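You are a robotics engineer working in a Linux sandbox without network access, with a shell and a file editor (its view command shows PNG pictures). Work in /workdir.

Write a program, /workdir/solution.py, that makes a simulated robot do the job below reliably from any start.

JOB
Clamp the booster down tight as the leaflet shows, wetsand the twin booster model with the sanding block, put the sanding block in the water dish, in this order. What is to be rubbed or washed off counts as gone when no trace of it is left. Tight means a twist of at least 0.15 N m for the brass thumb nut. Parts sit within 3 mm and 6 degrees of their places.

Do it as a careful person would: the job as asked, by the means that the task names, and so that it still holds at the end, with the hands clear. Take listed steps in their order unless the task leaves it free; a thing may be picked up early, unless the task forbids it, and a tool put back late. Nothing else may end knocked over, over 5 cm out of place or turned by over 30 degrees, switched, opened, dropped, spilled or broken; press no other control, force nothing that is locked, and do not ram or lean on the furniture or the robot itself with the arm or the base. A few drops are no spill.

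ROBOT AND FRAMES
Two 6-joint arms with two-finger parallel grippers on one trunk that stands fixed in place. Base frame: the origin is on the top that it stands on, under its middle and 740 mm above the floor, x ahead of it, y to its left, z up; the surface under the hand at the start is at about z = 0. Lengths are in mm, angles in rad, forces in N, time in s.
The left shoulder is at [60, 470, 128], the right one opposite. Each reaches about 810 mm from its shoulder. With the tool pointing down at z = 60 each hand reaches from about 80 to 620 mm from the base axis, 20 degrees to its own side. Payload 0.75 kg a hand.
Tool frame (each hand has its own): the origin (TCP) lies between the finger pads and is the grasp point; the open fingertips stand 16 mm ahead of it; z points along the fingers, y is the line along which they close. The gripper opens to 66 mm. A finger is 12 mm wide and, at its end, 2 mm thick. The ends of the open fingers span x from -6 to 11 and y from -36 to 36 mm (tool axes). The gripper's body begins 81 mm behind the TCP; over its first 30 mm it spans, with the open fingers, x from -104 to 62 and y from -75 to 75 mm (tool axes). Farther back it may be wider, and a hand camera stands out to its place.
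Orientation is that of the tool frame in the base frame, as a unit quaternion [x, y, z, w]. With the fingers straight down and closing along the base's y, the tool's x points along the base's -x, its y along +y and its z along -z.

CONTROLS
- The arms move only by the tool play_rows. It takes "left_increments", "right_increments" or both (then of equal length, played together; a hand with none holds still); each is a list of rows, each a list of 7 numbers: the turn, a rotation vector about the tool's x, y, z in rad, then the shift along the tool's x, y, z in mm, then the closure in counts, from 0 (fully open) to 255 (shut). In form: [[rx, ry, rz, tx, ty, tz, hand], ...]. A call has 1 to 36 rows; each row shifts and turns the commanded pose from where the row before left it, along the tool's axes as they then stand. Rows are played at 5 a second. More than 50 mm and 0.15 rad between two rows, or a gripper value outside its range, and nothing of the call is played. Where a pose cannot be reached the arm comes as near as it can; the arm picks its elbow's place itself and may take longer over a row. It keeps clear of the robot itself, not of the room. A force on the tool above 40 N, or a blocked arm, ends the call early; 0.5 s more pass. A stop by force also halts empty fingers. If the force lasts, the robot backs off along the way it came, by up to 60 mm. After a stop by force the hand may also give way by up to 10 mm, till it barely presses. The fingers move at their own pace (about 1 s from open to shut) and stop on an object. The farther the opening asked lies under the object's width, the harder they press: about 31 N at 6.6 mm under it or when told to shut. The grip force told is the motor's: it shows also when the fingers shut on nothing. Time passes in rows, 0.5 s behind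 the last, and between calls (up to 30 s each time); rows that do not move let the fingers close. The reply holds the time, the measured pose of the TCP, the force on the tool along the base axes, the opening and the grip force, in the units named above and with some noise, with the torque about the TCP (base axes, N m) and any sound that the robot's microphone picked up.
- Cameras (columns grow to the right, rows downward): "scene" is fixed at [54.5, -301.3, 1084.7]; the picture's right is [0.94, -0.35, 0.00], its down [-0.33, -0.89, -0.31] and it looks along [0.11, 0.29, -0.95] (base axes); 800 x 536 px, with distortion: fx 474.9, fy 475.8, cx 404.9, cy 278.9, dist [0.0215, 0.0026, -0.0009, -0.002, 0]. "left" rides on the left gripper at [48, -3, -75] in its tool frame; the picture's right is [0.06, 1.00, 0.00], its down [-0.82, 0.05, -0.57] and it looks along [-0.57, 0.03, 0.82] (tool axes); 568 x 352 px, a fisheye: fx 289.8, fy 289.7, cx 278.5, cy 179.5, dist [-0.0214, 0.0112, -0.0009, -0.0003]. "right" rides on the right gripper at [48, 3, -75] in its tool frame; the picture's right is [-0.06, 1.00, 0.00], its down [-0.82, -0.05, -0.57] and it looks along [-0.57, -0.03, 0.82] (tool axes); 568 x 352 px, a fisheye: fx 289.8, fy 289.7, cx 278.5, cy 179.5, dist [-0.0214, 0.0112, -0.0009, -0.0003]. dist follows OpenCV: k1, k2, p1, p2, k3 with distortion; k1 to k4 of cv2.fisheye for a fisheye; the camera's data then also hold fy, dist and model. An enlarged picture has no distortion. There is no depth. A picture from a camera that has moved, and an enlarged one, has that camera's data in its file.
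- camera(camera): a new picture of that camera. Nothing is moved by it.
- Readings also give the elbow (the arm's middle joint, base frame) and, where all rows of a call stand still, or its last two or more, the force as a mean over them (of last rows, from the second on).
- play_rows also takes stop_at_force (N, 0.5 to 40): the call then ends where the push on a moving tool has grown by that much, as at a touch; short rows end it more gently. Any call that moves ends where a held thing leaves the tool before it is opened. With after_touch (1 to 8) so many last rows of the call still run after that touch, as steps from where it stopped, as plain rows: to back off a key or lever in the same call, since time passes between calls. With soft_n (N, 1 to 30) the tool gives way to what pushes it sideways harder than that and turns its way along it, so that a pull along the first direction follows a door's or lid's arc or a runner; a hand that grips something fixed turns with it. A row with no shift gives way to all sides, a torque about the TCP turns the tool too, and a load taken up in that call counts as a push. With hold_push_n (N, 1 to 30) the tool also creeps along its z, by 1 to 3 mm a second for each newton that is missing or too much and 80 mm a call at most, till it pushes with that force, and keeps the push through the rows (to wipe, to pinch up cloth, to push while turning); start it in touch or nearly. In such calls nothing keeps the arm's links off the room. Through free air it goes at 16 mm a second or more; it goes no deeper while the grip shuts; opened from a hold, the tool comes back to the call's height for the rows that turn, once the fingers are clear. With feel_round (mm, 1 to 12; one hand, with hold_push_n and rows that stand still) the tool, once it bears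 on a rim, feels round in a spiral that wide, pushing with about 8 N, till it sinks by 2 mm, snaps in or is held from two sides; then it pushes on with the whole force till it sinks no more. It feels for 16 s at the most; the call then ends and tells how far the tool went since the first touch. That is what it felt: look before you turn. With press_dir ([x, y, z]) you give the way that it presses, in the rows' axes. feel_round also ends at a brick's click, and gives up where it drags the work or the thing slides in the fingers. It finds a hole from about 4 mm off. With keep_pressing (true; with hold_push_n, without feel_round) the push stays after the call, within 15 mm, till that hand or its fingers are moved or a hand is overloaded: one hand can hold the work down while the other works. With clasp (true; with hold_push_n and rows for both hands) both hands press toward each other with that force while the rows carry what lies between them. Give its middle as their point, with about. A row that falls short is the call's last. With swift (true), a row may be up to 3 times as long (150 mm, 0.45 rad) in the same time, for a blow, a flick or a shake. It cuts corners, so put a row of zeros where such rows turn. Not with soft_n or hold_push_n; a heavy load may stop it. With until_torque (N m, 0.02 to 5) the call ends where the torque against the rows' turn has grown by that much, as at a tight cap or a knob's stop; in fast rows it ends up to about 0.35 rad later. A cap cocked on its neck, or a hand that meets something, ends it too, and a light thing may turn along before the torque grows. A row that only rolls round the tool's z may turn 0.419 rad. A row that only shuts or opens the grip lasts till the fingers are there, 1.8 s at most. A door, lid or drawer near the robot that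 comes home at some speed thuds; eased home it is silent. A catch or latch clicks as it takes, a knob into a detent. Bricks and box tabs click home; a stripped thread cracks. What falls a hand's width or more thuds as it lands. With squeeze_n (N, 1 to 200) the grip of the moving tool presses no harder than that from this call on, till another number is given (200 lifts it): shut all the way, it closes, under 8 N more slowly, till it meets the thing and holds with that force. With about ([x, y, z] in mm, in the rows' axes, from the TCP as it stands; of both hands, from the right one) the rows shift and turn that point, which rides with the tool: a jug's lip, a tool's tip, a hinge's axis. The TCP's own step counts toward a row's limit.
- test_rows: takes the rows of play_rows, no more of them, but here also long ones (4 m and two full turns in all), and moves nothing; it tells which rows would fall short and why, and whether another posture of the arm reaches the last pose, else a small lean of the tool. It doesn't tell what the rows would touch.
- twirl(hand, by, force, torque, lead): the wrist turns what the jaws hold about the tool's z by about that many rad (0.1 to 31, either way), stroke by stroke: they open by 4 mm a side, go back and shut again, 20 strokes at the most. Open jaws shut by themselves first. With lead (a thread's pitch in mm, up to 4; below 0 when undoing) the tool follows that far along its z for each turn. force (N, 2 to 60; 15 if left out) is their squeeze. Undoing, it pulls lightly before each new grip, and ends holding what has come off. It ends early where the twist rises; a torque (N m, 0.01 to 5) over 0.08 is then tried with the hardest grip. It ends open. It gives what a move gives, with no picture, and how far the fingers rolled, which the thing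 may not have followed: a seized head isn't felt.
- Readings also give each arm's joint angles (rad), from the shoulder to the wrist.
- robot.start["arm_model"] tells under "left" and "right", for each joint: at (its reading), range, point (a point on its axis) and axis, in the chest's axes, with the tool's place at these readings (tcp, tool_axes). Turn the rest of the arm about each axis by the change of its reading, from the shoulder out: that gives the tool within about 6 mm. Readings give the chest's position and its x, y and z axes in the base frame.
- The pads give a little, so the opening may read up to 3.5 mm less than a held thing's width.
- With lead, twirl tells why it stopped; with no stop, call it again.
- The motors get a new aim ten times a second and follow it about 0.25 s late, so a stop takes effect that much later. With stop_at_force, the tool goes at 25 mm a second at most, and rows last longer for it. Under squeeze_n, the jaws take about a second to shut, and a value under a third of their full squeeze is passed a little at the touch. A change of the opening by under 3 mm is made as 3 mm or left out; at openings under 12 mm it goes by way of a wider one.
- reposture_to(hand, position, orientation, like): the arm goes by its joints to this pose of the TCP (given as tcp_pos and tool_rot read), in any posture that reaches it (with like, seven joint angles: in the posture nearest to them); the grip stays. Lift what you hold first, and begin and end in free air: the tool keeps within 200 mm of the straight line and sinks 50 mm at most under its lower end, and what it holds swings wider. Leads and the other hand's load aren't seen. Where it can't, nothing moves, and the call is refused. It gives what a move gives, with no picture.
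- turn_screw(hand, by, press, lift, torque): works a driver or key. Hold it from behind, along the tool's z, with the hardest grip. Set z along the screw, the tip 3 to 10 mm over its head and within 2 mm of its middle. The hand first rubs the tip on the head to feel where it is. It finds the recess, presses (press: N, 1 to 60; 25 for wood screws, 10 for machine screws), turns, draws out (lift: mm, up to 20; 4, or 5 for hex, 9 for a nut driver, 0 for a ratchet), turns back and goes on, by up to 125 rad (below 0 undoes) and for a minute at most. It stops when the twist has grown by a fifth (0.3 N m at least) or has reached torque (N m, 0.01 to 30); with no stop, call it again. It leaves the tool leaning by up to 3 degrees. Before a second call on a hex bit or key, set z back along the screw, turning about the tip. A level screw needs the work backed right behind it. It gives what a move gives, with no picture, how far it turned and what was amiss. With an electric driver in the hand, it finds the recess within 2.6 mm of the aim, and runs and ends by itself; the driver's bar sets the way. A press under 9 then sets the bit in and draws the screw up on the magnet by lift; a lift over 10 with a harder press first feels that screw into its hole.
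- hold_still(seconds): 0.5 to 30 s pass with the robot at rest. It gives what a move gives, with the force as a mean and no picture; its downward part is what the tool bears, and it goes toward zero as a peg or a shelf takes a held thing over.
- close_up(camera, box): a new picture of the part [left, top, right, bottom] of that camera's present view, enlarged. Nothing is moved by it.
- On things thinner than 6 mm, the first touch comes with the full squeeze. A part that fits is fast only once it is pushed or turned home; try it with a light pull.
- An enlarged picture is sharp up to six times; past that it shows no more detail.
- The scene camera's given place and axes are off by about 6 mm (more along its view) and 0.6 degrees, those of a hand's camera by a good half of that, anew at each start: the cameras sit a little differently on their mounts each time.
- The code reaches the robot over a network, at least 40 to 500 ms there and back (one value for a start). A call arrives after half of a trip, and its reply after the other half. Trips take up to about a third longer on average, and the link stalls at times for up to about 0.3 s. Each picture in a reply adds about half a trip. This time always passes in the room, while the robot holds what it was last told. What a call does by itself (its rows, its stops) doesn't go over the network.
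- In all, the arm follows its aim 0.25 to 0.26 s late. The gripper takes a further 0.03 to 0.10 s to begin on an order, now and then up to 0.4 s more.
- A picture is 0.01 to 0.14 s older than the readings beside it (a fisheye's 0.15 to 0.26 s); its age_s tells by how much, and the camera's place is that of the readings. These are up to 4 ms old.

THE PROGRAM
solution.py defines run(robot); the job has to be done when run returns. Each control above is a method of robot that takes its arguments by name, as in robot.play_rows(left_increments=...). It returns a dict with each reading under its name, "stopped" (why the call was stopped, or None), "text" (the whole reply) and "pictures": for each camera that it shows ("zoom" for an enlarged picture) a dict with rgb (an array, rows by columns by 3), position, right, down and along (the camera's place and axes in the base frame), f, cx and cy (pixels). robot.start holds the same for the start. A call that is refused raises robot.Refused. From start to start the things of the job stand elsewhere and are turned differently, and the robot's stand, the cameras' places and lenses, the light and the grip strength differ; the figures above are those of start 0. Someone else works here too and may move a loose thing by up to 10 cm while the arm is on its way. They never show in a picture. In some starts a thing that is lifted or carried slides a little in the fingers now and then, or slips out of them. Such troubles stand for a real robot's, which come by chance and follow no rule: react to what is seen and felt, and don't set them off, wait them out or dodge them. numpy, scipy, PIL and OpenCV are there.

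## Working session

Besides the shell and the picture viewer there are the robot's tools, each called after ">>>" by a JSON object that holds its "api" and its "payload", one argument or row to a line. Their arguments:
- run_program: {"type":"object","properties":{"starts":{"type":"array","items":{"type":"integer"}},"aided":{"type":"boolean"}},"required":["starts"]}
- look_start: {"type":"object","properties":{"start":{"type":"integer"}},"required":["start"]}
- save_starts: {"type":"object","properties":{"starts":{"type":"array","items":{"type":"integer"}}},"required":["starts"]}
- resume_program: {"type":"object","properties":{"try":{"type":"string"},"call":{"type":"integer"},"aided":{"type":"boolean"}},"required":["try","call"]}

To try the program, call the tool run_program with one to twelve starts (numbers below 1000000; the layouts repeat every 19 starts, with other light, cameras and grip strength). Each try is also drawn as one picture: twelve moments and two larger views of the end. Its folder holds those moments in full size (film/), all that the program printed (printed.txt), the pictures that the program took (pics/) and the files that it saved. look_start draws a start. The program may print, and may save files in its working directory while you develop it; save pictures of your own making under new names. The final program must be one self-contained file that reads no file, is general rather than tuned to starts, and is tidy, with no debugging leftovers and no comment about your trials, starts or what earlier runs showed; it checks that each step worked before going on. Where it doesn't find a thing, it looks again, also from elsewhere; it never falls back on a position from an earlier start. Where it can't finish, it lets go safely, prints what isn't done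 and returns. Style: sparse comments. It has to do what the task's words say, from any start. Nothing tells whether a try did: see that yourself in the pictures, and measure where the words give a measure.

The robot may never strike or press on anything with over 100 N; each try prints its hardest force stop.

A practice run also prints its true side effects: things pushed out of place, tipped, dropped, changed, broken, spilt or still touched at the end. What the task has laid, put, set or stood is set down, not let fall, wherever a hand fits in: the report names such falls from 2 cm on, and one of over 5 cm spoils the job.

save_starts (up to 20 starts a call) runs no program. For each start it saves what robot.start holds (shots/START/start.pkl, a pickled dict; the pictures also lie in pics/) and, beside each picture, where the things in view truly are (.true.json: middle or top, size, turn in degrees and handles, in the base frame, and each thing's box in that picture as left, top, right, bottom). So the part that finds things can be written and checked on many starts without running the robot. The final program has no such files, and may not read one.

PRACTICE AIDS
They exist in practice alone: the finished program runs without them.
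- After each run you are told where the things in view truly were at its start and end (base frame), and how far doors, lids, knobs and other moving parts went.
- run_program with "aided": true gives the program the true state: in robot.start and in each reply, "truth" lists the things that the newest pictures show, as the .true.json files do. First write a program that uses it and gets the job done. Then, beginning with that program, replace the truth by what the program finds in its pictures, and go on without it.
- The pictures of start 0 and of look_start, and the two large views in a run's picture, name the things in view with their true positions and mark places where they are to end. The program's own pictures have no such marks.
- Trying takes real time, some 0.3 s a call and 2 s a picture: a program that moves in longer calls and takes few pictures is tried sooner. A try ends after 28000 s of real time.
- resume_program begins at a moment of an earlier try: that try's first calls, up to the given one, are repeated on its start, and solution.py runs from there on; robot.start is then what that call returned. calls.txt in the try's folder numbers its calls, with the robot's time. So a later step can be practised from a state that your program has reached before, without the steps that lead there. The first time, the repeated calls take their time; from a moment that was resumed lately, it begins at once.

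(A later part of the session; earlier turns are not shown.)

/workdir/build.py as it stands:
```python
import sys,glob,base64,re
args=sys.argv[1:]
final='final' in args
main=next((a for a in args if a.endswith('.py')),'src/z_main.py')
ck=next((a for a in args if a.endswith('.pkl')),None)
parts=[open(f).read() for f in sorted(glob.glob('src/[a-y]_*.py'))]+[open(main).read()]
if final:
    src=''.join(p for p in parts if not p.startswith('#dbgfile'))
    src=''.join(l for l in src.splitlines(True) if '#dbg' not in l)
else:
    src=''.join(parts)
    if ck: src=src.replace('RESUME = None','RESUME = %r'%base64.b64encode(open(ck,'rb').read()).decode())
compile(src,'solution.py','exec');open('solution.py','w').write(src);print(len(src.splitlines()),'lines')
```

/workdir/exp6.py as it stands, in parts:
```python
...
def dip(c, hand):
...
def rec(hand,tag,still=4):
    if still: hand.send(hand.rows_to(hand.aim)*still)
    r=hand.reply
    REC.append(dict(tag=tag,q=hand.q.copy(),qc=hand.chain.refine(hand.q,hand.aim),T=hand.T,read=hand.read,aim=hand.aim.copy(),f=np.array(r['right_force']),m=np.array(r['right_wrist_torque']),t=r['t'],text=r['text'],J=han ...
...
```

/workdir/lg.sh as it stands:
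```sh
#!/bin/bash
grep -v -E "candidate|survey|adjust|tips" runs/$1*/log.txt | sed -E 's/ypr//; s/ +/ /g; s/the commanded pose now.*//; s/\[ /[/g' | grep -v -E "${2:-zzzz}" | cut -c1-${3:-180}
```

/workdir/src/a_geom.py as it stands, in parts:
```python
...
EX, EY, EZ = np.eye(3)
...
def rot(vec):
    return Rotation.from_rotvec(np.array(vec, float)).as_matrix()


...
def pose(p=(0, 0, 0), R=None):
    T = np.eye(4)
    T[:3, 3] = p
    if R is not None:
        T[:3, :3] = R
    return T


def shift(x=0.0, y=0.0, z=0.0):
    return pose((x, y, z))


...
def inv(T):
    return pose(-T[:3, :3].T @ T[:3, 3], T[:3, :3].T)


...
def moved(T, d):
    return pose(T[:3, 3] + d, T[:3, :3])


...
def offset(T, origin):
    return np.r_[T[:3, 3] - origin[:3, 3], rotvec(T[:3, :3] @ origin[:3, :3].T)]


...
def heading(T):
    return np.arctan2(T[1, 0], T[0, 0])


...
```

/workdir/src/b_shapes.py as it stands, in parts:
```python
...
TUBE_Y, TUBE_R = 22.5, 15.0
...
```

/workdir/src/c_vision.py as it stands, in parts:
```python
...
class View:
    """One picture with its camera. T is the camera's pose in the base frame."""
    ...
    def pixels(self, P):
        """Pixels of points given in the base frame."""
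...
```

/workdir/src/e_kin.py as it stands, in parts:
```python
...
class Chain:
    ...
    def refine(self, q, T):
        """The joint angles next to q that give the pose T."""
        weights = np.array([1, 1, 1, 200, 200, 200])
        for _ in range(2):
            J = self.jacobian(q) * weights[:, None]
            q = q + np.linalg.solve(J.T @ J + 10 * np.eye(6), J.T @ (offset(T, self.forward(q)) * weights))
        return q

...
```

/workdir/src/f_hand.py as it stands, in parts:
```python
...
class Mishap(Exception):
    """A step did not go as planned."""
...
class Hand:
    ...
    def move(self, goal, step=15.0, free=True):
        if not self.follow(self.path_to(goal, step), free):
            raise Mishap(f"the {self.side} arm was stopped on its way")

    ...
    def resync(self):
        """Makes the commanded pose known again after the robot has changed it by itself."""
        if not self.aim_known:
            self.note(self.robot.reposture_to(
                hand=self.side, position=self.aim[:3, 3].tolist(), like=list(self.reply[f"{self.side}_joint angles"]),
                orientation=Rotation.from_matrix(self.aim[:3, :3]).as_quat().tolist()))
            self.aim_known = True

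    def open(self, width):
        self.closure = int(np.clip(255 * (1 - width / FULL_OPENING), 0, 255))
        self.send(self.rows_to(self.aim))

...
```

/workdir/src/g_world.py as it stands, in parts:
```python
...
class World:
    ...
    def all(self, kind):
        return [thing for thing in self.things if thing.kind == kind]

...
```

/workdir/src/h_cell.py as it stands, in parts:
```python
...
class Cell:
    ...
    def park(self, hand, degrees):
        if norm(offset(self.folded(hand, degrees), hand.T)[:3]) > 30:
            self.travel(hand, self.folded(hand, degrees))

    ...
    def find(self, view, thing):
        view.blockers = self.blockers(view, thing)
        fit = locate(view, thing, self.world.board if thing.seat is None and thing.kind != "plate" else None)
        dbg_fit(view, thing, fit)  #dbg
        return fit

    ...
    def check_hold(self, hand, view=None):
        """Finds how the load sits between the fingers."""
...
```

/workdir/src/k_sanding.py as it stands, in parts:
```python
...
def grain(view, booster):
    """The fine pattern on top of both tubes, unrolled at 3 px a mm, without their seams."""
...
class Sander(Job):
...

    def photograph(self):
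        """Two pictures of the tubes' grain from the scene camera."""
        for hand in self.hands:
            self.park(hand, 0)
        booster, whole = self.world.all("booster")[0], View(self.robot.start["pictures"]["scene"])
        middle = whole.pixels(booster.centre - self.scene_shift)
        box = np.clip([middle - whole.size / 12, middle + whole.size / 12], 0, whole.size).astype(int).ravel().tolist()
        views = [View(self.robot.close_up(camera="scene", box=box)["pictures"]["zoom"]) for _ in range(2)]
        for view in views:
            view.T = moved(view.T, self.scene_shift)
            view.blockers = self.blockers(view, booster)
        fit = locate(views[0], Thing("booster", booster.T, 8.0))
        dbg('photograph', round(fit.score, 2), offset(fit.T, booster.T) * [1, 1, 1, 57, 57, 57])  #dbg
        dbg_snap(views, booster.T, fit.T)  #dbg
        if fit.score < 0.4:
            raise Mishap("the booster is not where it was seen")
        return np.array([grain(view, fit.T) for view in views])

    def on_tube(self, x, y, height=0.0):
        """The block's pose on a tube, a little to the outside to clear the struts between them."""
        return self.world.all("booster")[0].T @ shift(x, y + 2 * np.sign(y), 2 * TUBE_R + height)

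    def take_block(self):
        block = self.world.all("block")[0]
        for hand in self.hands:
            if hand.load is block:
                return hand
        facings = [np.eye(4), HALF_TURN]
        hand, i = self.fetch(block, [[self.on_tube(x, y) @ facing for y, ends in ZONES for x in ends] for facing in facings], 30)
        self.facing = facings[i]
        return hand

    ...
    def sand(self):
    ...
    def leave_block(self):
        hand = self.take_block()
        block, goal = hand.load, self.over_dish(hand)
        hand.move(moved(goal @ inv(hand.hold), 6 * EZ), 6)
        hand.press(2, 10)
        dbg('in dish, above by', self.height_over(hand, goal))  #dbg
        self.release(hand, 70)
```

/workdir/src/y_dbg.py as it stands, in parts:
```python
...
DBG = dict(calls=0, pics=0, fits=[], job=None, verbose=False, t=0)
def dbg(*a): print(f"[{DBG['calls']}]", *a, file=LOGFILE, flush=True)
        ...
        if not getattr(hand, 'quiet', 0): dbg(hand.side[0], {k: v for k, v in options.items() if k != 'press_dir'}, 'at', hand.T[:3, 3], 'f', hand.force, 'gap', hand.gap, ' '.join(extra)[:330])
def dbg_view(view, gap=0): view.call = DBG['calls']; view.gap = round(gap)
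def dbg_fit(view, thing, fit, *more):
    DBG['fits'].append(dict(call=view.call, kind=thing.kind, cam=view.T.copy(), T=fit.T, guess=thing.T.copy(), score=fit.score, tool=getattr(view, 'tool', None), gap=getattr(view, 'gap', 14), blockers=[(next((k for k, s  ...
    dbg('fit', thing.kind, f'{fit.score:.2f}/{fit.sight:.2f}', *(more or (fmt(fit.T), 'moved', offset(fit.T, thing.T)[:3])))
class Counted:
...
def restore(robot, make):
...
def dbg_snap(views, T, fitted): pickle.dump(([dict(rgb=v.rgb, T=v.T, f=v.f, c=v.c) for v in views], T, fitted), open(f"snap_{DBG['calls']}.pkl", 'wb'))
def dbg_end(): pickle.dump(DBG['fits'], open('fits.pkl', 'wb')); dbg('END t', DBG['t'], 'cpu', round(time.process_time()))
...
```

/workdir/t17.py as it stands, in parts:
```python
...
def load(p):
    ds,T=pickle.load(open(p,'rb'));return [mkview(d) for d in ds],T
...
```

View /workdir/v/m.png

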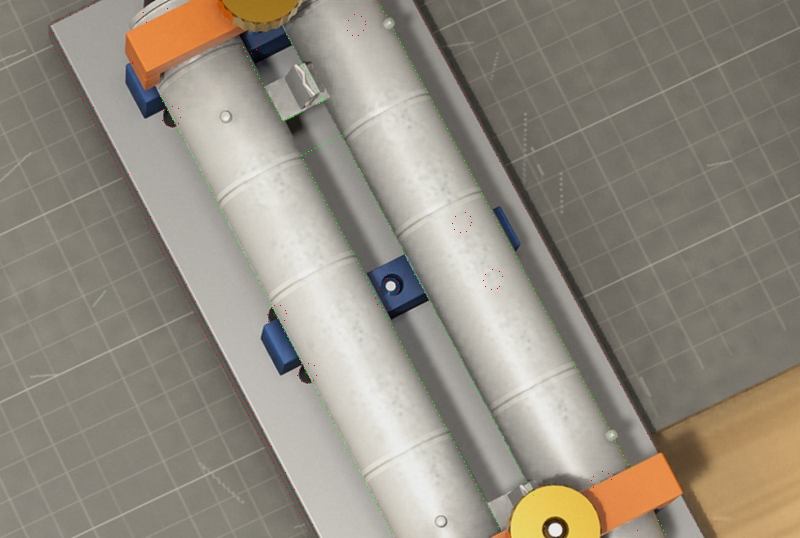

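```bash
cd /workdir && python - <<'E'
p='/workdir/src/k_sanding.py';s=open(p).read()
a=s.index('    def photograph(self):');b=s.index('    def take_block')
s=s[:a]+'''    def photograph(self):
        """Two pictures of the tubes' grain from the scene camera."""
        for hand in self.hands:
            self.park(hand, 0)
        booster, whole = self.world.all("booster")[0], View(self.robot.start["pictures"]["scene"])
        middle = whole.pixels(booster.centre - self.scene_shift)
        box = np.clip([middle - whole.size / 12, middle + whole.size / 12], 0, whole.size).astype(int).ravel().tolist()
        views = [View(self.robot.close_up(camera="scene", box=box)["pictures"]["zoom"]) for _ in range(2)]
        for view in views:
            view.T = moved(view.T, self.scene_shift)
        fit = self.find(views[0], self.world.plate)
        dbg_snap(views, booster.T, fit.T @ booster.seat)  #dbg
        if fit.score < 0.35:
            raise Mishap("the plate is not where it was seen")
        return np.array([grain(view, fit.T @ booster.seat) for view in views])

    def on_tube(self, x, y, height=0.0):
        """The block's pose on a tube, a little to the outside to clear the struts between them."""
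        T = self.world.all("booster")[0].T
        return pose(T[:3, 3], rot(EZ * heading(T))) @ shift(x, y + 2 * np.sign(y), 2 * TUBE_R + height)

'''+s[b:]
open(p,'w').write(s)
p='/workdir/src/y_dbg.py';s=open(p).read()
s=s.replace("def dbg_view(view, gap=0): view.call = DBG['calls']; view.gap = round(gap)","def dbg_view(view, gap=0): view.call = DBG['calls']; view.gap = round(gap)")
s=s.replace("DBG['fits'].append(dict(call=view.call,","DBG['fits'].append(dict(call=getattr(view, 'call', DBG['calls']),")
open(p,'w').write(s)
E
cat > exp7.py <<'E'
def run(robot):
    robot=Counted(robot)
    try:
        c=restore(robot,Sander)
        c.facing=c.flip
        hand=next(h for h in c.hands if h.load)
        hand.hold=inv(hand.grasp.T);c.check_hold(hand)
        c.sand();c.leave_block()
        for h in c.hands: c.park(h,0)
    finally: dbg_end()
E
python build.py exp7.py runs/025_start1/ck_586.pkl
```

```text
1787 lines
```

>>> {"api": "resume_program", "payload": {
  "try": "025_start1",
  "call": 586
}}

```text
start 1: the program ran to its end; ended at 2005 s after 236 calls; force stops 0; side effects: none; picture: runs/032_start1/film.png
truly, at the start (base frame, mm): cradle plate middle [275.0, -152.0, 51.0], turned 1.0 degrees; twin booster model middle [425.0, 200.0, 24.0], turned -90.0 degrees; blue saddle middle [242.0, 98.0, 19.0], turned -47.0 degrees; blue saddle middle [265.0, 174.0, 19.0], turned -89.0 degrees; blue saddle middle [272.0, 239.0, 19.0], turned -153.0 degrees; orange clamp bar middle [155.0, 215.0, 11.0], turned -32.0 degrees; orange clamp bar middle [243.0, 351.0, 15.0], turned 36.0 degrees; brass thumb nut middle [487.0, 4.0, 16.0], turned -114.0 degrees; brass thumb nut middle [425.0, -386.0, 16.0], turned -151.0 degrees;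 sanding block middle [120.0, -261.0, 12.0], turned 139.0 degrees; wet dish top [260.0, -376.0, 13.0], turned -22.0 degrees; sanding board middle [360.0, -50.0, 4.0], turned -90.0 degrees; water dish middle [260.0, -376.0, 24.0], turned -22.0 degrees; cradle leaflet middle [635.0, -50.0, 133.0], turned -90.0 degrees
truly, at the end (base frame, mm): cradle plate middle [274.0, -155.0, 51.0], turned 2.0 degrees; twin booster model middle [274.0, -155.0, 52.0], turned -178.0 degrees; blue saddle middle [275.0, -155.0, 33.0], turned -178.0 degrees; blue saddle middle [181.0, -158.0, 32.0], turned -178.0 degrees; blue saddle middle [369.0, -152.0, 34.0], turned -178.0 degrees; orange clamp bar middle [181.0, -158.0, 68.0], turned 1.0 degrees; orange clamp bar middle [369.0, -152.0, 70.0], turned 2.0 degrees; brass thumb nut middle [180.0, -158.0, 86.0], turned 167.0 degrees; brass thumb nut middle [368.0, -152.0, 88.0], turned 102.0 degrees; sanding block middle [255.0, -372.0, 25.0], turned 19.0 degrees; wet dish top [260.0, -376.0, 13.0], turned -22.0 degrees; water dish middle [260.0, -376.0, 24.0], turned -22.0 degrees; folded blue t-shirt middle [387.0, 540.0, 31.0], turned -89.0 degrees; folded blue t-shirt middle [397.0, 544.0, 10.0], turned -91.0 degrees
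```

```bash
cd /workdir && cat runs/032*/printed.txt | head; ./lg.sh 032 "zzz" 130 | head -90
```

```text
[587] fit block 0.89/0.76 hold [-1.2 0. -0.8 -0.1 -0. -0.1]
[592] fit plate 0.65/0.35 [275. -156.8 12.9] [1.4 -0.9 -0.3] moved [-0.3 -0.1 2.6]
[596] fit block 0.94/0.77 hold [-1.2 -0. -0.7 -0.1 0.1 -0. ]
[596] fit dish 0.68/0.66 [260.1 -376.6 10.4] [0.5 0.3 -0.1] moved [-0.6 2.8 1.9]
[604] fit block 0.82/0.77 hold [-1.3 0. -0.8 -0.2 -0.1 -0. ]
[604] fit plate 0.87/0.16 [276.3 -156.2 7.6] [1.2 -1.2 -0.1] moved [1. 0.5 -2.7]
[606] rub 0 1 f -0.3 bears 0.0 miss [0.4 1.2 -8.9] lead [0.2 0.7 9.4] 0
[607] rub 1 1 f -1.2 bears 0.0 miss [0.3 -0.9 -8.4] lead [0.2 -0.6 9.7] 0
[608] rub 2 1 f -0.6 bears 0.0 miss [-1.4 0.5 -9.5] lead [-0.6 1. 8.3] 0
[609] rub 3 1 f -1.3 bears 0.0 miss [-0.5 0. -9.1] lead [-0.1 -0.5 8.9] 0
[610] rub 4 1 f -0.5 bears 0.0 miss [-0.1 -0.1 -8.1] lead [-0.7 1. 8.2] 0
[611] rub 5 1 f -1.3 bears 0.0 miss [0.8 0.2 -8.5] lead [0.3 -0.5 8.6] 0
[612] rub 6 1 f -0.6 bears -0.1 miss [0.9 0.2 -7.8] lead [-0.1 1.1 7.2] 0
[613] rub 7 1 f -0.9 bears 0.4 miss [-0.1 0.3 -7.4] lead [0.3 -0.3 6.6] 0
[614] rub 8 1 f -0.6 bears -0.0 miss [-0.4 -1. -6.8] lead [-0.4 0.5 5.2] 0
[615] rub 9 1 f -1.1 bears 0.2 miss [-0.6 -0.7 -4.6] lead [-0.1 -0.7 4.6] 0
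[616] rub 10 1 f -0.8 bears -0.3 miss [-0.3 0.1 -4. ] lead [-0.6 0.6 3.2] 0
[617] rub 11 1 f -1.2 bears 0.1 miss [-0.5 0.8 -2.9] lead [-0.4 -0.2 2.6] 0
[618] rub 12 1 f -0.4 bears 0.1 miss [0.1 0.3 -2. ] lead [-0.5 0.7 1.2] 0
[619] rub 13 1 f 0.5 bears 1.8 miss [-1. -0.9 -2.3] lead [-1. -0.8 0.9] 59
[620] rub 14 1 f -0.9 bears -0.4 miss [-0.5 -1.2 -2.1] lead [-0.8 0. 0.2] 59
[621] rub 15 1 f 2.4 bears 3.7 miss [-1.7 1.3 -2.3] lead [-2. 0. 1.] 171
[622] rub 16 1 f 0.3 bears 0.8 miss [1.4 -0.1 -2. ] lead [0. -0. -0.8] 171
[623] rub 17 1 f 2.5 bears 3.8 miss [-0.1 0.8 -2.2] lead [-2.1 0.5 1.1] 283
[624] rub 18 1 f 0.8 bears 1.3 miss [1.6 -0.7 -1.8] lead [0.9 -0.4 -1.6] 326
[625] rub 19 1 f 2.1 bears 3.5 miss [-0.7 -0.4 -2.3] lead [-2.5 0.2 1.1] 437
[626] rub 20 1 f 1.4 bears 2.0 miss [1.1 0.2 -1.8] lead [1.6 -0.3 -2.2] 501
[627] rub 21 3 f 0.5 bears 1.9 miss [-0.1 -1.1 -2.3] lead [-2.6 -0.5 0.5] 683
[628] rub 22 3 f 1.2 bears 1.7 miss [-0.7 -0.3 -1.6] lead [1.1 -0.5 -3. ] 853
[629] rub 23 1 f 2.5 bears 3.9 miss [-1.1 1. -2.2] lead [-3.2 0.1 0.6] 965
[630] rub 24 1 f 3.4 bears 4.0 miss [2.5 -0.8 -1.7] lead [2.6 -1. -2.8] 1077
[631] rub 25 3 f 0.3 bears 1.7 miss [1.3 -1.6 -2.1] lead [-2.4 -0.8 -0.1] 1295
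[632] rub 26 1 f 2.0 bears 2.5 miss [-0.1 -0.9 -1.8] lead [2.6 -1.5 -3.2] 1376
[633] rub 27 1 f 2.2 bears 3.6 miss [-0.4 1. -2.3] lead [-2.7 -0.3 -0.1] 1488
[634] rub 28 3 f 3.1 bears 3.6 miss [0.5 0.1 -1.7] lead [2.9 -1.4 -3.1] 1824
[635] rub 29 3 f 4.1 bears 5.4 miss [-1. -0.8 -2. ] lead [-3.3 -0.7 0.7] 2160
[636] rub 30 1 f 2.2 bears 2.7 miss [-0.6 0.1 -1.8] lead [2.5 -1.4 -3.4] 2247
[637] rub 31 1 f 0.4 bears 1.8 miss [0.7 -0.7 -2.3] lead [-2.9 -1.1 -0. ] 2304
[638] rub 32 3 f 3.3 bears 3.8 miss [0.6 -1.1 -1.7] lead [2.9 -2. -3.3] 2584
[639] rub 33 3 f 0.5 bears 1.8 miss [0.2 -0.2 -2.1] lead [-2.8 -1.3 -0.7] 2812
[640] rub 34 3 f 2.3 bears 2.9 miss [-0.6 0.1 -1.9] lead [2.6 -2. -3.5] 3056
[641] rub 35 3 f 2.5 bears 3.8 miss [-1.9 0.3 -2.3] lead [-3.9 -1.1 -0.6] 3373
[642] rub 36 3 f 2.0 bears 2.5 miss [-1. 0.5 -1.7] lead [1.9 -1.7 -3.9] 3646
[643] CHECKPOINT zone t 1540.3 cpu 2
[647] fit block 0.94/0.77 hold [-1.3 -0. -0.8 -0.1 0.3 -0. ]
[647] fit dish 0.69/0.66 [261.4 -377. 10.2] [0.6 -0.4 -0.2] moved [0.9 -0.6 0.7]
[655] fit block 0.77/0.77 hold [-1.2 0. -0.8 -0.2 0.4 -0.1]
[655] fit plate 0.88/0.15 [276.1 -155.8 8.3] [1.5 -0.8 -0.1] moved [-0.2 0.4 0.7]
[657] rub 0 1 f -0.4 bears 0.0 miss [0.6 0.1 -10.6] lead [0.4 0.1 8.2] 0
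[658] rub 1 1 f -1.4 bears 0.0 miss [-0. -1.1 -8.6] lead [-0. -0.7 9.6] 0
[659] rub 2 1 f -0.5 bears 0.0 miss [0.4 -0.3 -8.6] lead [0.6 -0.1 7.8] 0
[660] rub 3 1 f -1.2 bears 0.0 miss [0.4 -0.1 -9. ] lead [0.2 -0.7 8.9] 0
[661] rub 4 1 f -0.5 bears 0.0 miss [-1. 0.2 -8. ] lead [0.1 -0. 7.8] 0
[662] rub 5 1 f -1.4 bears 0.0 miss [0.3 0.4 -7.6] lead [0.4 -0.4 9.2] 0
[663] rub 6 1 f -0.5 bears 0.0 miss [1. 0.3 -7.9] lead [0.7 0.2 6.8] 0
[664] rub 7 1 f -1.4 bears -0.1 miss [0.2 -0.3 -6. ] lead [0.5 -0.6 7.2] 0
[665] rub 8 1 f -0.4 bears 0.1 miss [0.2 0.3 -4.5] lead [0.8 0.3 4.8] 0
[666] rub 9 1 f -0.8 bears 0.6 miss [-0.5 0.3 -3.8] lead [0.2 -0.4 5.2] 0
[667] rub 10 1 f -0.4 bears 0.1 miss [-0. -0.1 -2.5] lead [0.8 0.3 2.8] 0
[668] rub 11 1 f -1.1 bears 0.3 miss [-0. -0.6 -1.8] lead [0.2 -0.8 3.2] 0
[669] rub 12 1 f 0.1 bears 0.6 miss [0.7 0.8 -0.6] lead [1.2 0.7 0.8] 0
[670] rub 13 1 f 0.9 bears 2.2 miss [-0.4 1.7 -1. ] lead [-0.1 0.2 1.7] 49
[671] rub 14 1 f 0.1 bears 0.6 miss [0.4 -0.1 -0.6] lead [1.4 0.6 -0.2] 49
[672] rub 15 1 f 3.5 bears 4.8 miss [-1.7 2.3 -1.1] lead [-1.1 1.5 2.2] 126
[673] rub 16 1 f 2.0 bears 2.6 miss [1. 0.6 -0.3] lead [2. 1. -0.6] 182
[674] rub 17 3 f 3.6 bears 4.9 miss [-2.1 0.2 -1.1] lead [-2.4 1.7 2.7] 393
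[675] rub 18 3 f 3.2 bears 3.7 miss [2.4 0.2 -0.5] lead [3.4 1.1 -0.5] 624
[676] rub 19 3 f 6.7 bears 8.0 miss [-2.1 0.9 -0.8] lead [-3.6 2.2 4.5] 855
[677] rub 20 1 f 4.2 bears 4.7 miss [1.5 1.2 -0.7] lead [4.3 1.8 -0. ] 932
[678] rub 21 1 f 1.2 bears 2.5 miss [1.1 -0.6 -0.7] lead [-2.9 1.9 4.1] 986
[679] rub 22 3 f 4.2 bears 4.7 miss [0.9 1.7 -0.5] lead [4.9 2.8 0.5] 1195
[680] rub 23 3 f 5.7 bears 7.0 miss [-1.8 2.7 -0.9] lead [-4. 3.5 5.5] 1426
[681] rub 24 1 f 4.4 bears 4.9 miss [-0.6 1.1 -0.4] lead [4.5 3.5 1. ] 1503
[682] rub 25 1 f 3.7 bears 5.0 miss [1.1 0.5 -0.8] lead [-3.4 3.8 6.1] 1580
[683] rub 26 3 f 5.2 bears 5.7 miss [0.2 1. -0.6] lead [4.6 4.1 1.9] 1811
[684] rub 27 1 f 3.4 bears 4.7 miss [-0.8 1.3 -0.6] lead [-3.9 4.6 6.6] 1888
[685] rub 28 1 f 4.0 bears 4.5 miss [-0.7 0.3 -0.4] lead [4.2 4.3 2.3] 1965
[686] rub 29 3 f 0.9 bears 2.2 miss [2. -0.6 -0.6] lead [-2.7 4.2 6.1] 2139
[687] rub 30 3 f 5.5 bears 6.1 miss [1.8 0.9 -0.6] lead [5.3 4.8 3.3] 2342
[688] rub 31 1 f 6.1 bears 7.4 miss [-2.1 2. -0.5] lead [-3.9 5.4 7.6] 2419
[689] rub 32 1 f 4.2 bears 4.7 miss [-2. 0.2 -0.4] lead [4.1 4.9 3.8] 2496
[690] rub 33 1 f 1.1 bears 2.4 miss [1.9 -1. -0.6] lead [-2.8 4.9 7.2] 2548
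[691] rub 34 3 f 3.5 bears 4.0 miss [-0.2 1.6 -0.5] lead [4. 5.9 4. ] 2754
[692] rub 35 3 f 3.6 bears 4.9 miss [-0.9 1.3 -0.5] lead [-3.3 5.6 7.7] 2985
[693] rub 36 3 f 4.1 bears 4.6 miss [-0. 0.1 -0.3] lead [3.9 6. 4.4] 3216
[694] rub 37 3 f 6.0 bears 7.3 miss [-1.9 1.3 -0.6] lead [-4.5 6.4 9.3] 3447
[695] rub 38 1 f 4.5 bears 5.0 miss [0.4 0.7 -0.4] lead [4.2 6.4 5.1] 3524
[696] rub 39 1 f 3.1 bears 4.5 miss [0.4 0.7 -0.3] lead [-4.2 6.8 9.6] 3601
[697] CHECKPOINT zone t 1684.1 cpu 4
[701] fit block 0.94/0.77 hold [-1.2 -0. -1. -0.1 1.3 -0. ]
```

```bash
cd /workdir && ./lg.sh 032 "rub [0-9] " 130 | sed -n '72,200p' | sed -E 's/^\[[0-9]+\] rub //; s/bears //; s/miss //; s/lead //'
```

```text
[709] fit block 0.86/0.77 hold [-1.1 0. -1. -0.2 1.4 -0. ]
[709] fit plate 0.89/0.13 [276.2 -156.6 7.9] [1.6 -0.9 -0.1] moved [0. -0.7 -0.3]
10 1 f -0.7 -0.0 [0.2 0.9 -4.2] [-0.6 1.2 2.8] 0
11 1 f -1.3 -0.1 [-0.1 -0.4 -2.9] [-0.6 -1. 0.8] 0
12 1 f -0.9 -0.2 [0.4 -0.7 -2.8] [-0.4 0.8 0.8] 0
13 1 f 0.6 1.8 [-1.2 0.3 -2.1] [-1.3 -0.8 -0.8] 57
14 1 f -0.3 0.4 [-0.3 -1.4 -1.4] [-0.6 -0.1 -0.2] 57
15 1 f 0.5 1.6 [-1.5 0.3 -2. ] [-2.2 -0.6 -1.6] 110
16 1 f -0.3 0.4 [-0.4 0.4 -1.7] [-0.8 0.2 -1.2] 110
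17 1 f 2.6 3.7 [-1.8 2.5 -2.1] [-3.3 0.9 -1.5] 222
18 1 f 0.2 0.9 [1.5 1.1 -1.5] [0.1 0.8 -2.2] 222
19 1 f 2.5 3.6 [-0.8 0.6 -1.7] [-3.8 1.2 -1.4] 334
20 1 f 2.5 3.2 [2.1 -0.8 -1.2] [1.4 0.4 -2.3] 436
21 3 f 1.2 2.4 [0.8 -0.3 -1.8] [-3.3 1. -1.9] 692
22 3 f 1.3 2.0 [0.4 -0.5 -1.4] [1.6 0.1 -2.9] 898
23 3 f 2.4 3.6 [-0.3 -0.5 -2. ] [-3.5 0.8 -1.8] 1186
24 3 f 1.3 1.9 [-0.8 -0.4 -1.4] [1.1 -0.2 -3.5] 1422
25 3 f 0.5 1.7 [0.4 -0.6 -1.8] [-3.3 0.4 -2.6] 1592
26 1 f 2.2 2.9 [1.7 -1. -1.3] [2.1 -0.8 -3.8] 1684
27 1 f 3.7 4.9 [-1.1 1.1 -1.6] [-3.9 1. -2. ] 1796
28 3 f 3.1 3.8 [0.5 -0.1 -1.3] [2.4 -0.9 -3.7] 2132
29 3 f 0.8 2.0 [0.9 -1.4 -1.9] [-3.3 0.2 -2.6] 2371
30 3 f 2.9 3.6 [0.3 -0.5 -1.4] [2.6 -1.2 -3.6] 2659
31 3 f 2.0 3.2 [-2.2 1. -1.6] [-4.6 0.8 -2.7] 2976
32 3 f 1.9 2.6 [-1.9 0.2 -1.3] [1.5 -1.1 -4. ] 3247
33 3 f 1.2 2.4 [1.1 -0.6 -1.8] [-4. 0.4 -3.2] 3486
34 3 f 1.1 1.8 [-0.3 0.6 -1.3] [1.3 -0.7 -4.7] 3678
[746] CHECKPOINT zone t 1816.1 cpu 5
[750] fit block 0.95/0.77 hold [-1.1 -0. -1.1 -0.1 1.7 -0.1]
[750] fit dish 0.69/0.67 [261.3 -376.7 10.2] [0.6 -0.4 -0.1] moved [0.2 -0.1 0.7]
[758] fit block 0.82/0.77 hold [-1.1 0.1 -1. -0.3 1.6 -0.1]
[758] fit plate 0.76/0.12 [276.7 -156.4 7.5] [1.9 -0.4 -0.1] moved [0.5 0.2 -0.4]
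10 1 f -0.4 0.3 [0.4 0.3 -5.9] [0.2 1. 3.1] 0
11 1 f -0.9 0.2 [0.5 -0.2 -3.5] [-0.5 0.2 1.6] 0
12 1 f -0.9 -0.2 [-0.4 0.6 -3.4] [-0. 1.4 1.1] 0
13 1 f -1.2 -0.1 [0.7 0.8 -2.1] [-0. 0.7 -0.4] 0
14 1 f -0.6 0.1 [-0.3 -0.3 -1.2] [-0.3 1.2 -0.9] 0
15 1 f 2.2 3.3 [-2.6 1.5 -1.5] [-1.6 1.6 -1.5] 73
16 1 f -0.1 0.6 [1.2 1. -1.2] [0.5 1.8 -1.9] 73
17 1 f 2.0 3.1 [-1. 1. -1.6] [-2.2 2.2 -1.6] 142
18 1 f 1.9 2.6 [2.2 0.2 -1.5] [1.8 2. -2.3] 198
19 3 f 2.1 3.2 [-0.6 0.6 -1.5] [-2.5 2.6 -1.7] 398
20 3 f 0.5 1.2 [-0.4 0.8 -1.4] [1.6 2.4 -3.2] 522
21 1 f 1.7 2.8 [-1. 1.1 -1.4] [-3.1 3.2 -2. ] 585
22 1 f 1.9 2.6 [1.2 0.2 -1.3] [2.3 2.5 -3.5] 642
23 3 f 4.2 5.3 [-1.6 1. -1.7] [-4. 3.8 -1.3] 854
24 1 f 2.3 3.0 [1.8 2.5 -1.5] [3.4 4. -3.7] 921
25 1 f 2.1 3.2 [0. 0. -1.6] [-4. 3.8 -1.4] 991
26 3 f 2.5 3.2 [-0.4 -0.2 -1.3] [3.2 3.9 -3.8] 1200
27 3 f 2.1 3.3 [0.4 0. -1.6] [-3.8 3.9 -1.5] 1413
28 3 f 3.2 3.8 [-1.3 0.8 -1.4] [2.4 4.4 -3.7] 1639
29 3 f 1.8 3.0 [-0.5 1.7 -1.5] [-4.1 4.9 -1.7] 1847
30 3 f 2.9 3.6 [0.5 0.7 -1.2] [2.7 4.8 -3.7] 2066
31 3 f -0.1 1.0 [1.1 -0.3 -1.7] [-3.4 4.7 -2.7] 2189
32 1 f 2.7 3.4 [-1. 0.5 -1.2] [2.1 5.1 -3.7] 2264
33 1 f 1.8 2.9 [-0.9 1.6 -1.6] [-4. 5.7 -2.9] 2327
34 3 f 1.7 2.3 [0.4 0.8 -1.4] [2.3 5.6 -4.2] 2494
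35 3 f 0.1 1.3 [1.4 0.1 -1.4] [-3.1 5.7 -3.8] 2602
36 1 f 2.0 2.6 [-1.5 1.4 -1.1] [1.4 6.5 -4.5] 2660
37 1 f 4.1 5.2 [-3.1 2.3 -1.3] [-5. 7.1 -3.2] 2737
38 3 f 1.7 2.4 [-0.8 0.3 -0.9] [1. 6.6 -4.9] 2920
39 3 f 3.6 4.7 [-1.6 1.3 -1.7] [-5.9 7.9 -2.7] 3127
40 3 f 3.0 3.7 [0.4 0.5 -1.3] [1.2 6.9 -4.9] 3358
41 3 f 2.0 3.1 [0.8 0.4 -1.3] [-5.5 8.1 -2.8] 3573
42 3 f 2.1 2.8 [-2.4 1.3 -1. ] [-0.2 7.7 -5.1] 3765
[803] CHECKPOINT zone t 1977.2 cpu 7
[808] fit plate 0.64/0.35 [276.4 -155.3 6.7] [1.5 -0.8 0.5] moved [-0.4 1. -0.8]
[808] traces [[7.0, 4.0, 4.0, 4.0, 7.0], [9.0, 5.0, 5.0, 7.0, 9.0]]
[812] fit block 0.93/0.77 hold [-1.2 -0. -1.2 -0.1 1.5 -0.1]
[812] fit dish 0.69/0.67 [259.8 -376.6 10.4] [0.4 0.3 -0.2] moved [-1.3 -0.1 0.9]
[815] r {'hold_push_n': 2} at [257.7 -370.8 39.4] f [-0.5, 0.0, 3.3] gap 25.7 
[815] in dish, above by 0.9937836192057006
[816] opened [-0. -0. -0.7]
[817] resynced [5.7 -2.6 -4.8]
[818] rose [5.9 -2.8 -2.5]
[819] rose [0.3 -0.5 -1.8]
[822] END t 2005.3 cpu 7
```

```bash
cd /workdir && cat > exp7.py <<'E'
REC=[]
def run(robot):
    robot=Counted(robot)
    try:
        c=restore(robot,Sander)
        c.facing=c.flip
        hand=next(h for h in c.hands if h.load)
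        hand.hold=inv(hand.grasp.T);c.check_hold(hand)
        send=hand.send
        def spy(rows,**o):
            r=send(rows,**o);p=hand.reply
            REC.append(dict(call=DBG['calls'],rows=rows,q=hand.q.copy(),qc=hand.chain.refine(hand.q,hand.aim),T=hand.T,read=hand.read,aim=hand.aim.copy(),f=np.array(p.get('right_mean force',p['right_force'])),m=np.array(p['right_wrist_torque']),t=p['t'],text=p['text'],way=hand.way.copy(),sag=hand.sag.copy()))
            return r
        hand.send=spy
        c.dip(hand)
        c.rub(hand,*ZONES[1],3.5)
        here=hand.T
        for k in range(2):
            hand.move(moved(here,10*EZ),5,free=False);hand.move(here,5,free=False);dbg('before resync',offset(hand.read,hand.aim)*[1,1,1,57,57,57])
        hand.aim_known=False;hand.resync()
        for k in range(2):
            hand.move(moved(here,10*EZ),5,free=False);hand.move(here,5,free=False);dbg('after resync',offset(hand.read,hand.aim)*[1,1,1,57,57,57])
    finally:
        pickle.dump(REC,open('rec.pkl','wb'));dbg_end()
E
python build.py exp7.py runs/025_start1/ck_586.pkl
```

```text
1801 lines
```

>>> {"api": "resume_program", "payload": {
  "try": "025_start1",
  "call": 586
}}

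```text
start 1: the program ran to its end; ended at 1573 s after 70 calls; force stops 0; side effects: wet block is still touched; picture: runs/033_start1/film.png
truly, at the start (base frame, mm): cradle plate middle [275.0, -152.0, 51.0], turned 1.0 degrees; twin booster model middle [425.0, 200.0, 24.0], turned -90.0 degrees; blue saddle middle [242.0, 98.0, 19.0], turned -47.0 degrees; blue saddle middle [265.0, 174.0, 19.0], turned -89.0 degrees; blue saddle middle [272.0, 239.0, 19.0], turned -153.0 degrees; orange clamp bar middle [155.0, 215.0, 11.0], turned -32.0 degrees; orange clamp bar middle [243.0, 351.0, 15.0], turned 36.0 degrees; brass thumb nut middle [487.0, 4.0, 16.0], turned -114.0 degrees; brass thumb nut middle [425.0, -386.0, 16.0], turned -151.0 degrees; sanding block middle [120.0, -261.0, 12.0], turned 139.0 degrees; wet dish top [260.0, -376.0, 13.0], turned -22.0 degrees; sanding board middle [360.0, -50.0, 4.0], turned -90.0 degrees; water dish middle [260.0, -376.0, 24.0], turned -22.0 degrees; cradle leaflet middle [635.0, -50.0, 133.0], turned -90.0 degrees
truly, at the end (base frame, mm): cradle plate middle [274.0, -155.0, 51.0], turned 2.0 degrees; twin booster model middle [274.0, -156.0, 52.0], turned -178.0 degrees; blue saddle middle [275.0, -156.0, 33.0], turned -178.0 degrees; blue saddle middle [181.0, -158.0, 32.0], turned -178.0 degrees; blue saddle middle [369.0, -153.0, 34.0], turned -178.0 degrees; orange clamp bar middle [181.0, -158.0, 68.0], turned 1.0 degrees; orange clamp bar middle [369.0, -152.0, 70.0], turned 2.0 degrees; brass thumb nut middle [180.0, -158.0, 86.0], turned 167.0 degrees; brass thumb nut middle [368.0, -152.0, 88.0], turned 102.0 degrees; sanding block middle [270.0, -170.0, 99.0], turned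 -179.0 degrees; wet dish top [260.0, -376.0, 13.0], turned -22.0 degrees; sanding board middle [360.0, -50.0, 4.0], turned -90.0 degrees; folded blue t-shirt middle [387.0, 540.0, 31.0], turned -89.0 degrees; water dish middle [260.0, -376.0, 24.0], turned -22.0 degrees; folded blue t-shirt middle [397.0, 544.0, 10.0], turned -91.0 degrees; cradle leaflet middle [635.0, -50.0, 133.0], turned -90.0 degrees
```

```bash
cd /workdir && ./lg.sh 033 "rub" 130 | tail -8; cat > t18.py <<'E'
from dev import *
np.set_printoptions(precision=1,suppress=True,linewidth=200)
R=pickle.load(open(glob.glob('runs/033*/rec.pkl')[0],'rb'))
for r in R[12:]:
    extra=[l for l in r['text'].split('\n') if not l.startswith(('t:','left_','right','chest'))]
    print(r['call'],len(r['rows']),'lag',(r['q']-r['qc'])*1000,'d',offset(r['read'],r['aim'])[:3],'f',r['f'],'way',r['way'].round().astype(int),' '.join(extra)[:80])
print(np.array(R[-12]['rows']).round(4).tolist()[:8])
E
python t18.py | sed -E 's/ +/ /g; s/\[ /[/g' | cut -c1-200
```

```text
[591] fit dish 0.65/0.65 [260.5 -377.2 10.3] [0.4 0.1 -0.5] moved [-0.3 2.2 1.8]
[599] fit block 0.78/0.77 hold [-1.3 0.1 -0.7 -0.4 -0. -0. ]
[599] fit plate 0.88/0.15 [276.1 -156.1 8.2] [1.6 -0.8 -0.1] moved [0.8 0.6 -2.1]
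[649] before resync [12.7 5.5 -10.2 -1.2 1.1 -0.9]
[651] before resync [13.4 5.8 -10.8 -1.4 1.1 -0.9]
[654] after resync [-0.2 -0.9 -1.1 -0.2 -0.1 -0.1]
[656] after resync [-0.9 -0.7 -1.1 -0.3 -0.1 0.2]
[656] END t 1572.5 cpu 2
603 9 lag [-8.8 27.6 -4.9 2.4 8.6 -11.9] d [1.8 -2. -7.9] f [3.2 5.2 -0.4] way [1 -1 1 0 -1 1] 
604 9 lag [0.2 3.4 14.4 -1.4 -5.9 -1.6] d [-1.8 -3.1 -5.1] f [-2.9 -4.3 -1.2] way [-1 1 -1 0 1 -1] 
605 9 lag [-7.9 28.5 -3.4 0.4 5.3 -2. ] d [1.9 -2. -8.6] f [3.4 5.5 -0.5] way [1 -1 1 0 -1 1] 
606 9 lag [2.1 4.7 10.2 0.5 -1.8 3.4] d [-2.4 -2.1 -4.5] f [-3.1 -4.4 -1.3] way [-1 1 -1 0 1 -1] 
607 9 lag [-6.2 30.2 -9.1 2.4 10.2 -7.3] d [1.5 -0.8 -7.6] f [3.3 5.4 -0.6] way [1 -1 1 0 -1 1] 
608 9 lag [-1.7 2.9 11.8 1.7 -3.5 -3. ] d [-1.5 -2.9 -4.3] f [-2.9 -4.6 -1.4] way [-1 1 -1 0 1 -1] 
609 9 lag [-10.1 31.2 -8. 1.5 5.3 -12.7] d [3. -1. -8.2] f [3.5 5.4 -0.5] way [1 -1 1 0 -1 1] 
610 9 lag [-3.4 9.9 5.7 1.3 -0. -6.4] d [-0.4 -2.4 -5.1] f [-3. -4.1 -1.1] way [-1 1 -1 0 1 -1] 
611 9 lag [-9.6 34.1 -13.8 2.5 11. -4.8] d [3. -0.3 -7.6] f [3.4 5.3 -0.4] way [1 -1 1 0 -1 1] 
612 9 lag [-2.2 9.3 4.7 2. 4.4 -3.7] d [-1.1 -2.6 -4.6] f [-2.8 -4.1 -1.2] way [-1 1 -1 0 1 -1] 
613 9 lag [-11. 31. -7.6 2.8 3.4 -14.1] d [3.1 -0.9 -8.2] f [3.3 5.2 -1. ] way [1 -1 1 0 -1 1] 
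614 9 lag [-3.5 8.5 6.1 2.5 -0.7 -5.2] d [-0.5 -2.3 -4.7] f [-3.1 -4.6 -0.7] way [-1 1 -1 0 1 -1] 
615 9 lag [-10.6 36.5 -16.5 2.6 11.3 -3.8] d [3.6 0.1 -7.7] f [3.7 5.7 0.1] way [1 -1 1 0 -1 1] 
616 9 lag [6.1 7.8 -0.5 6.4 9. 6.5] d [-3.8 0.1 -2.7] f [-7. -6.6 6.8] way [-1 1 -1 0 1 -1] 
617 9 lag [-8.2 32.1 -14.5 -4.2 8.1 -2.3] d [4.1 0.1 -6.7] f [3.5 5.3 -0. ] way [1 -1 1 0 -1 1] 
618 9 lag [-1. 6.7 8.3 -4.5 -2.4 4.6] d [-0.4 -2.7 -4.6] f [-3.8 -5. 0.4] way [-1 1 -1 0 1 -1] 
619 9 lag [-9.6 33.8 -20. -4.1 11.8 -3.9] d [5. 0.7 -5.8] f [4.2 5.2 1.2] way [1 -1 1 0 -1 1] 
620 9 lag [2.5 9.4 2.7 -4.4 0.6 6. ] d [-0.8 -1.1 -4. ] f [-4.6 -5.2 2.1] way [-1 1 -1 0 1 -1] 
621 9 lag [-15.6 33.2 -21.2 -2.6 7.3 -6.5] d [7.1 1. -5.3] f [4.7 4.9 1.9] way [1 -1 1 0 -1 1] 
622 21 lag [3.1 13.7 -3.8 -3.6 5.5 2. ] d [-0.5 -0. -3.8] f [-4.2 -5. 1.6] way [-1 1 -1 0 1 -1] 
623 21 lag [-17.1 37.2 -27.7 -1.6 12.6 -6.6] d [7.8 1.7 -4.8] f [4.5 5.6 1.9] way [1 -1 1 0 -1 1] 
624 21 lag [2.1 17.3 -9.5 -1.7 8.7 6.2] d [0.1 0.9 -3.5] f [-4.7 -4.4 1.2] way [-1 1 -1 0 1 -1] 
625 21 lag [-21.4 35.2 -26.7 -1.1 4.6 -3. ] d [9.6 2.2 -4.4] f [5.3 5.3 3.3] way [1 -1 1 0 -1 1] 
626 21 lag [2.9 17.8 -11.1 2.6 7.4 3. ] d [-0.4 2.1 -3.3] f [-6.4 -5.2 4.2] way [-1 1 -1 0 1 -1] 
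627 9 lag [-24.3 41.2 -33.2 2. 8.7 -9.5] d [10.6 3. -4.6] f [4.6 5.9 2.9] way [1 -1 1 0 -1 1] 
628 9 lag [-0.7 20.5 -11.9 2.6 5.5 1.5] d [1. 1.9 -4. ] f [-6.2 -5.8 4.5] way [-1 1 -1 0 1 -1] 
629 9 lag [-27.3 42.5 -35.5 -1.9 7.6 -8.6] d [12.4 3. -4.4] f [5.3 4.7 3.1] way [1 -1 1 0 -1 1] 
630 9 lag [-7. 22.4 -11.3 -3.6 4. -3.9] d [3.7 0.1 -4.8] f [-3.3 -4.5 -0.7] way [-1 1 -1 0 1 -1] 
631 9 lag [-25.3 45. -38.1 -2. 12.3 -4.6] d [11.8 3.2 -4.5] f [5. 5.2 3.2] way [1 -1 1 0 -1 1] 
632 9 lag [-0.5 21.1 -13.9 6.6 8.9 -4.2] d [0.3 2.2 -3.7] f [-6.1 -5.5 3.9] way [-1 1 -1 0 1 -1] 
633 21 lag [-28.3 43.7 -36.8 -2.7 5. -9.2] d [13.2 3.6 -4.3] f [5.3 5.2 4.2] way [1 -1 1 0 -1 1] 
634 21 lag [1.8 31.6 -23.5 -0.9 11.1 5.5] d [2. 4. -4.7] f [-5.9 -5.2 3.6] way [-1 1 -1 0 1 -1] 
635 21 lag [-27.7 50.9 -42.5 -0.9 9. -5.4] d [13.2 4.6 -5.2] f [5.1 5.5 3.2] way [1 -1 1 0 -1 1] 
636 21 lag [-3.5 28.5 -18.1 2.6 3.6 0.7] d [2.9 3.2 -5. ] f [-6.2 -5.6 4.6] way [-1 1 -1 0 1 -1] 
637 9 lag [-29.3 49.7 -41.3 1.3 5.6 -6. ] d [13.5 4.8 -5.1] f [5.3 5.2 4.2] way [1 -1 1 0 -1 1] 
638 9 lag [-9. 33.4 -21.2 0.3 5.1 -3.7] d [5.2 2.3 -5.9] f [-3.2 -4.1 -1. ] way [-1 1 -1 0 1 -1] 
639 9 lag [-32.8 51.7 -41.6 0.2 5.5 -9. ] d [14.7 4.2 -5.6] f [5.7 5.1 4. ] way [1 -1 1 0 -1 1] 
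640 9 lag [-0.5 33.4 -23.9 0.4 7.9 2.6] d [2.9 4.3 -5.2] f [-6. -5.6 4.2] way [-1 1 -1 0 1 -1] 
641 9 lag [-31.4 56.2 -46.5 0.2 5.9 -7.6] d [15. 5.6 -5.8] f [5.5 5.7 4.4] way [1 -1 1 0 -1 1] 
642 9 lag [-4. 37.8 -26.9 -1.6 5.4 2.1] d [4.9 4.5 -5.9] f [-4.4 -4.9 1.5] way [-1 1 -1 0 1 -1] 
643 21 lag [-28.1 57.9 -46.1 1. 6.5 -8.7] d [13.8 6. -6.5] f [5. 5.6 3.3] way [1 -1 1 0 -1 1] 
644 21 lag [-3.9 39.9 -31.4 2.3 9.9 -1.6] d [4.6 5.4 -5.4] f [-6. -5.5 3.8] way [-1 1 -1 0 1 -1] 
645 21 lag [-32.2 62.4 -51.2 3.1 8.1 -11.7] d [15.3 6.5 -6.6] f [5.3 5.2 3.4] way [1 -1 1 0 -1 1] 
646 21 lag [-12.3 48.7 -39.8 4.2 10.4 -6.9] d [8. 5.9 -6.2] f [-4.6 -4.9 1.2] way [-1 1 -1 0 1 -1] 
647 5 lag [-16.9 73.6 -38.5 0.4 7.9 -6. ] d [10.2 4.5 -15.7] f [0.7 -0.7 -3. ] way [-1 -1 -1 0 1 -1] 
648 4 lag [-16. 55.3 -37.1 3.1 5.3 -8.9] d [10. 4.9 -10.1] f [-3.8 -3.7 -1.3] way [-1 -1 -1 0 1 -1] 
649 5 lag [-22.3 64.8 -49.8 5.3 12.7 -8.9] d [12.7 5.5 -10.2] f [2.3 4.2 1. ] way [1 -1 1 -1 -1 1] 
650 5 lag [-22.3 74.7 -49.4 0.9 8.2 -4.4] d [13.8 5.7 -13.8] f [3.2 5.2 -1.9] way [1 -1 1 -1 1 1] 
651 4 lag [-21.4 69.8 -54.1 1.7 15.3 -5.8] d [13.4 5.8 -10.8] f [3.3 3.7 0.7] way [1 -1 1 -1 -1 0] 
653 4 lag [-1.1 29.1 12.1 -1.6 -0.6 1.5] d [-1.4 -3.3 -14.1] f [0. 0.3 -4. ] way [1 -1 -1 0 1 0] 
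654 3 lag [1. 0.3 3.5 -4. -1.1 4.4] d [-0.2 -0.9 -1.1] f [0.6 1. 3.1] way [0 1 1 1 -1 -1] 
655 4 lag [2.9 27.3 12.7 -4. 0.6 2.4] d [-2.4 -3.1 -13.6] f [0.3 1.3 -4.4] way [0 -1 -1 1 1 -1] 
656 3 lag [3.6 -0.4 4.4 -5.2 -1.4 1.3] d [-0.9 -0.7 -1.1] f [-0.4 0.7 3.3] way [-1 1 1 1 -1 -1] 
[[-0.0144, -0.008, -0.0021, 11.9046, -2.3606, 1.1987, 255.0], [-0.0003, 0.0, 0.0001, 4.3541, -1.3919, 0.1509, 255.0], [-0.0003, 0.0, 0.0001, 4.3533, -1.393, 0.1503, 255.0], [-0.0003, 0.0, 0.0001, 4.35
```

```bash
cd /workdir && cat > t18.py <<'E'
from dev import *
np.set_printoptions(precision=2,suppress=True,linewidth=200)
R=pickle.load(open(glob.glob('runs/033*/rec.pkl')[0],'rb'))
def comp(f,i0,i1):
    T=R[i0]['aim'].copy()
    for r in R[i0+1:i1+1]:
        for row in r['rows']: T=T@f(np.array(row[:3]),np.array(row[3:6]))
    return offset(T,R[i1]['aim'])*[1,1,1,57,57,57]
i1=[i for i,r in enumerate(R) if r['call']==651][0]
print('measured about 14 6.5 -9.5 -1.15 1.2 -0.9')
for i0 in (0,11):
  print(R[i0]['call'])
  print('exact',comp(lambda w,t:pose(t,rot(w)),i0,i1))
  print('after',comp(lambda w,t:pose(rot(w)@t,rot(w)),i0,i1))
  for a in (2,3,4,9):
    for b in (1,2,9):
        print(a,b,comp(lambda w,t:pose(t.round(b),rot(w.round(a))),i0,i1))
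  print('euler',comp(lambda w,t:pose(t,Rotation.from_euler('xyz',w).as_matrix()),i0,i1))
E
python t18.py; tail -3 runs/033*/calls.txt | cut -c1-400
```

```text
measured about 14 6.5 -9.5 -1.15 1.2 -0.9
588
exact [ 0. -0.  0.  0.  0. -0.]
after [-37.67 -18.84  -9.43   0.     0.    -0.  ]
2 1 [21.68  4.69 -3.45 -1.03  0.13 -4.62]
2 2 [ 8.89 -2.61 -1.09 -1.03  0.13 -4.62]
2 9 [ 9.12 -2.36 -0.57 -1.03  0.13 -4.62]
3 1 [11.58  7.65 -2.08 -0.17 -2.18 -0.23]
3 2 [-0.73 -0.56 -0.06 -0.17 -2.18 -0.23]
3 9 [-0.53 -0.3   0.47 -0.17 -2.18 -0.23]
4 1 [11.86  8.1  -2.5   0.2  -0.22  0.22]
4 2 [-0.35 -0.18 -0.31  0.2  -0.22  0.22]
4 9 [-0.15  0.08  0.22  0.2  -0.22  0.22]
9 1 [12.02  7.99 -2.77 -0.   -0.    0.  ]
9 2 [-0.21 -0.26 -0.53 -0.   -0.    0.  ]
9 9 [ 0.  0.  0. -0. -0.  0.]
euler [-0.05  0.15 -0.43 -0.08  0.2   0.21]
602
exact [ 0. -0.  0. -0. -0. -0.]
after [-0.62 -0.87 -9.55 -0.   -0.   -0.  ]
2 1 [11.83  7.21 -2.79 -0.55 -0.03 -0.42]
2 2 [ 0.1  -1.04 -0.37 -0.55 -0.03 -0.42]
2 9 [ 0.31 -0.8   0.13 -0.55 -0.03 -0.42]
3 1 [10.82  7.69 -1.66 -0.05 -2.02 -0.08]
3 2 [-0.97 -0.56  0.53 -0.05 -2.02 -0.08]
3 9 [-0.77 -0.32  1.04 -0.05 -2.02 -0.08]
4 1 [11.37  8.13 -2.65  0.19 -0.22  0.22]
4 2 [-0.37 -0.16 -0.29  0.19 -0.22  0.22]
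4 9 [-0.15  0.08  0.21  0.19 -0.22  0.22]
9 1 [11.53  8.02 -2.9  -0.   -0.    0.  ]
9 2 [-0.21 -0.24 -0.5  -0.   -0.    0.  ]
9 9 [-0.  0.  0. -0. -0.  0.]
euler [-0.09  0.15  0.02 -0.04 -0.06  0.24]
654 1570.0 s play_rows
655 1571.4 s play_rows
656 1572.5 s play_rows
```

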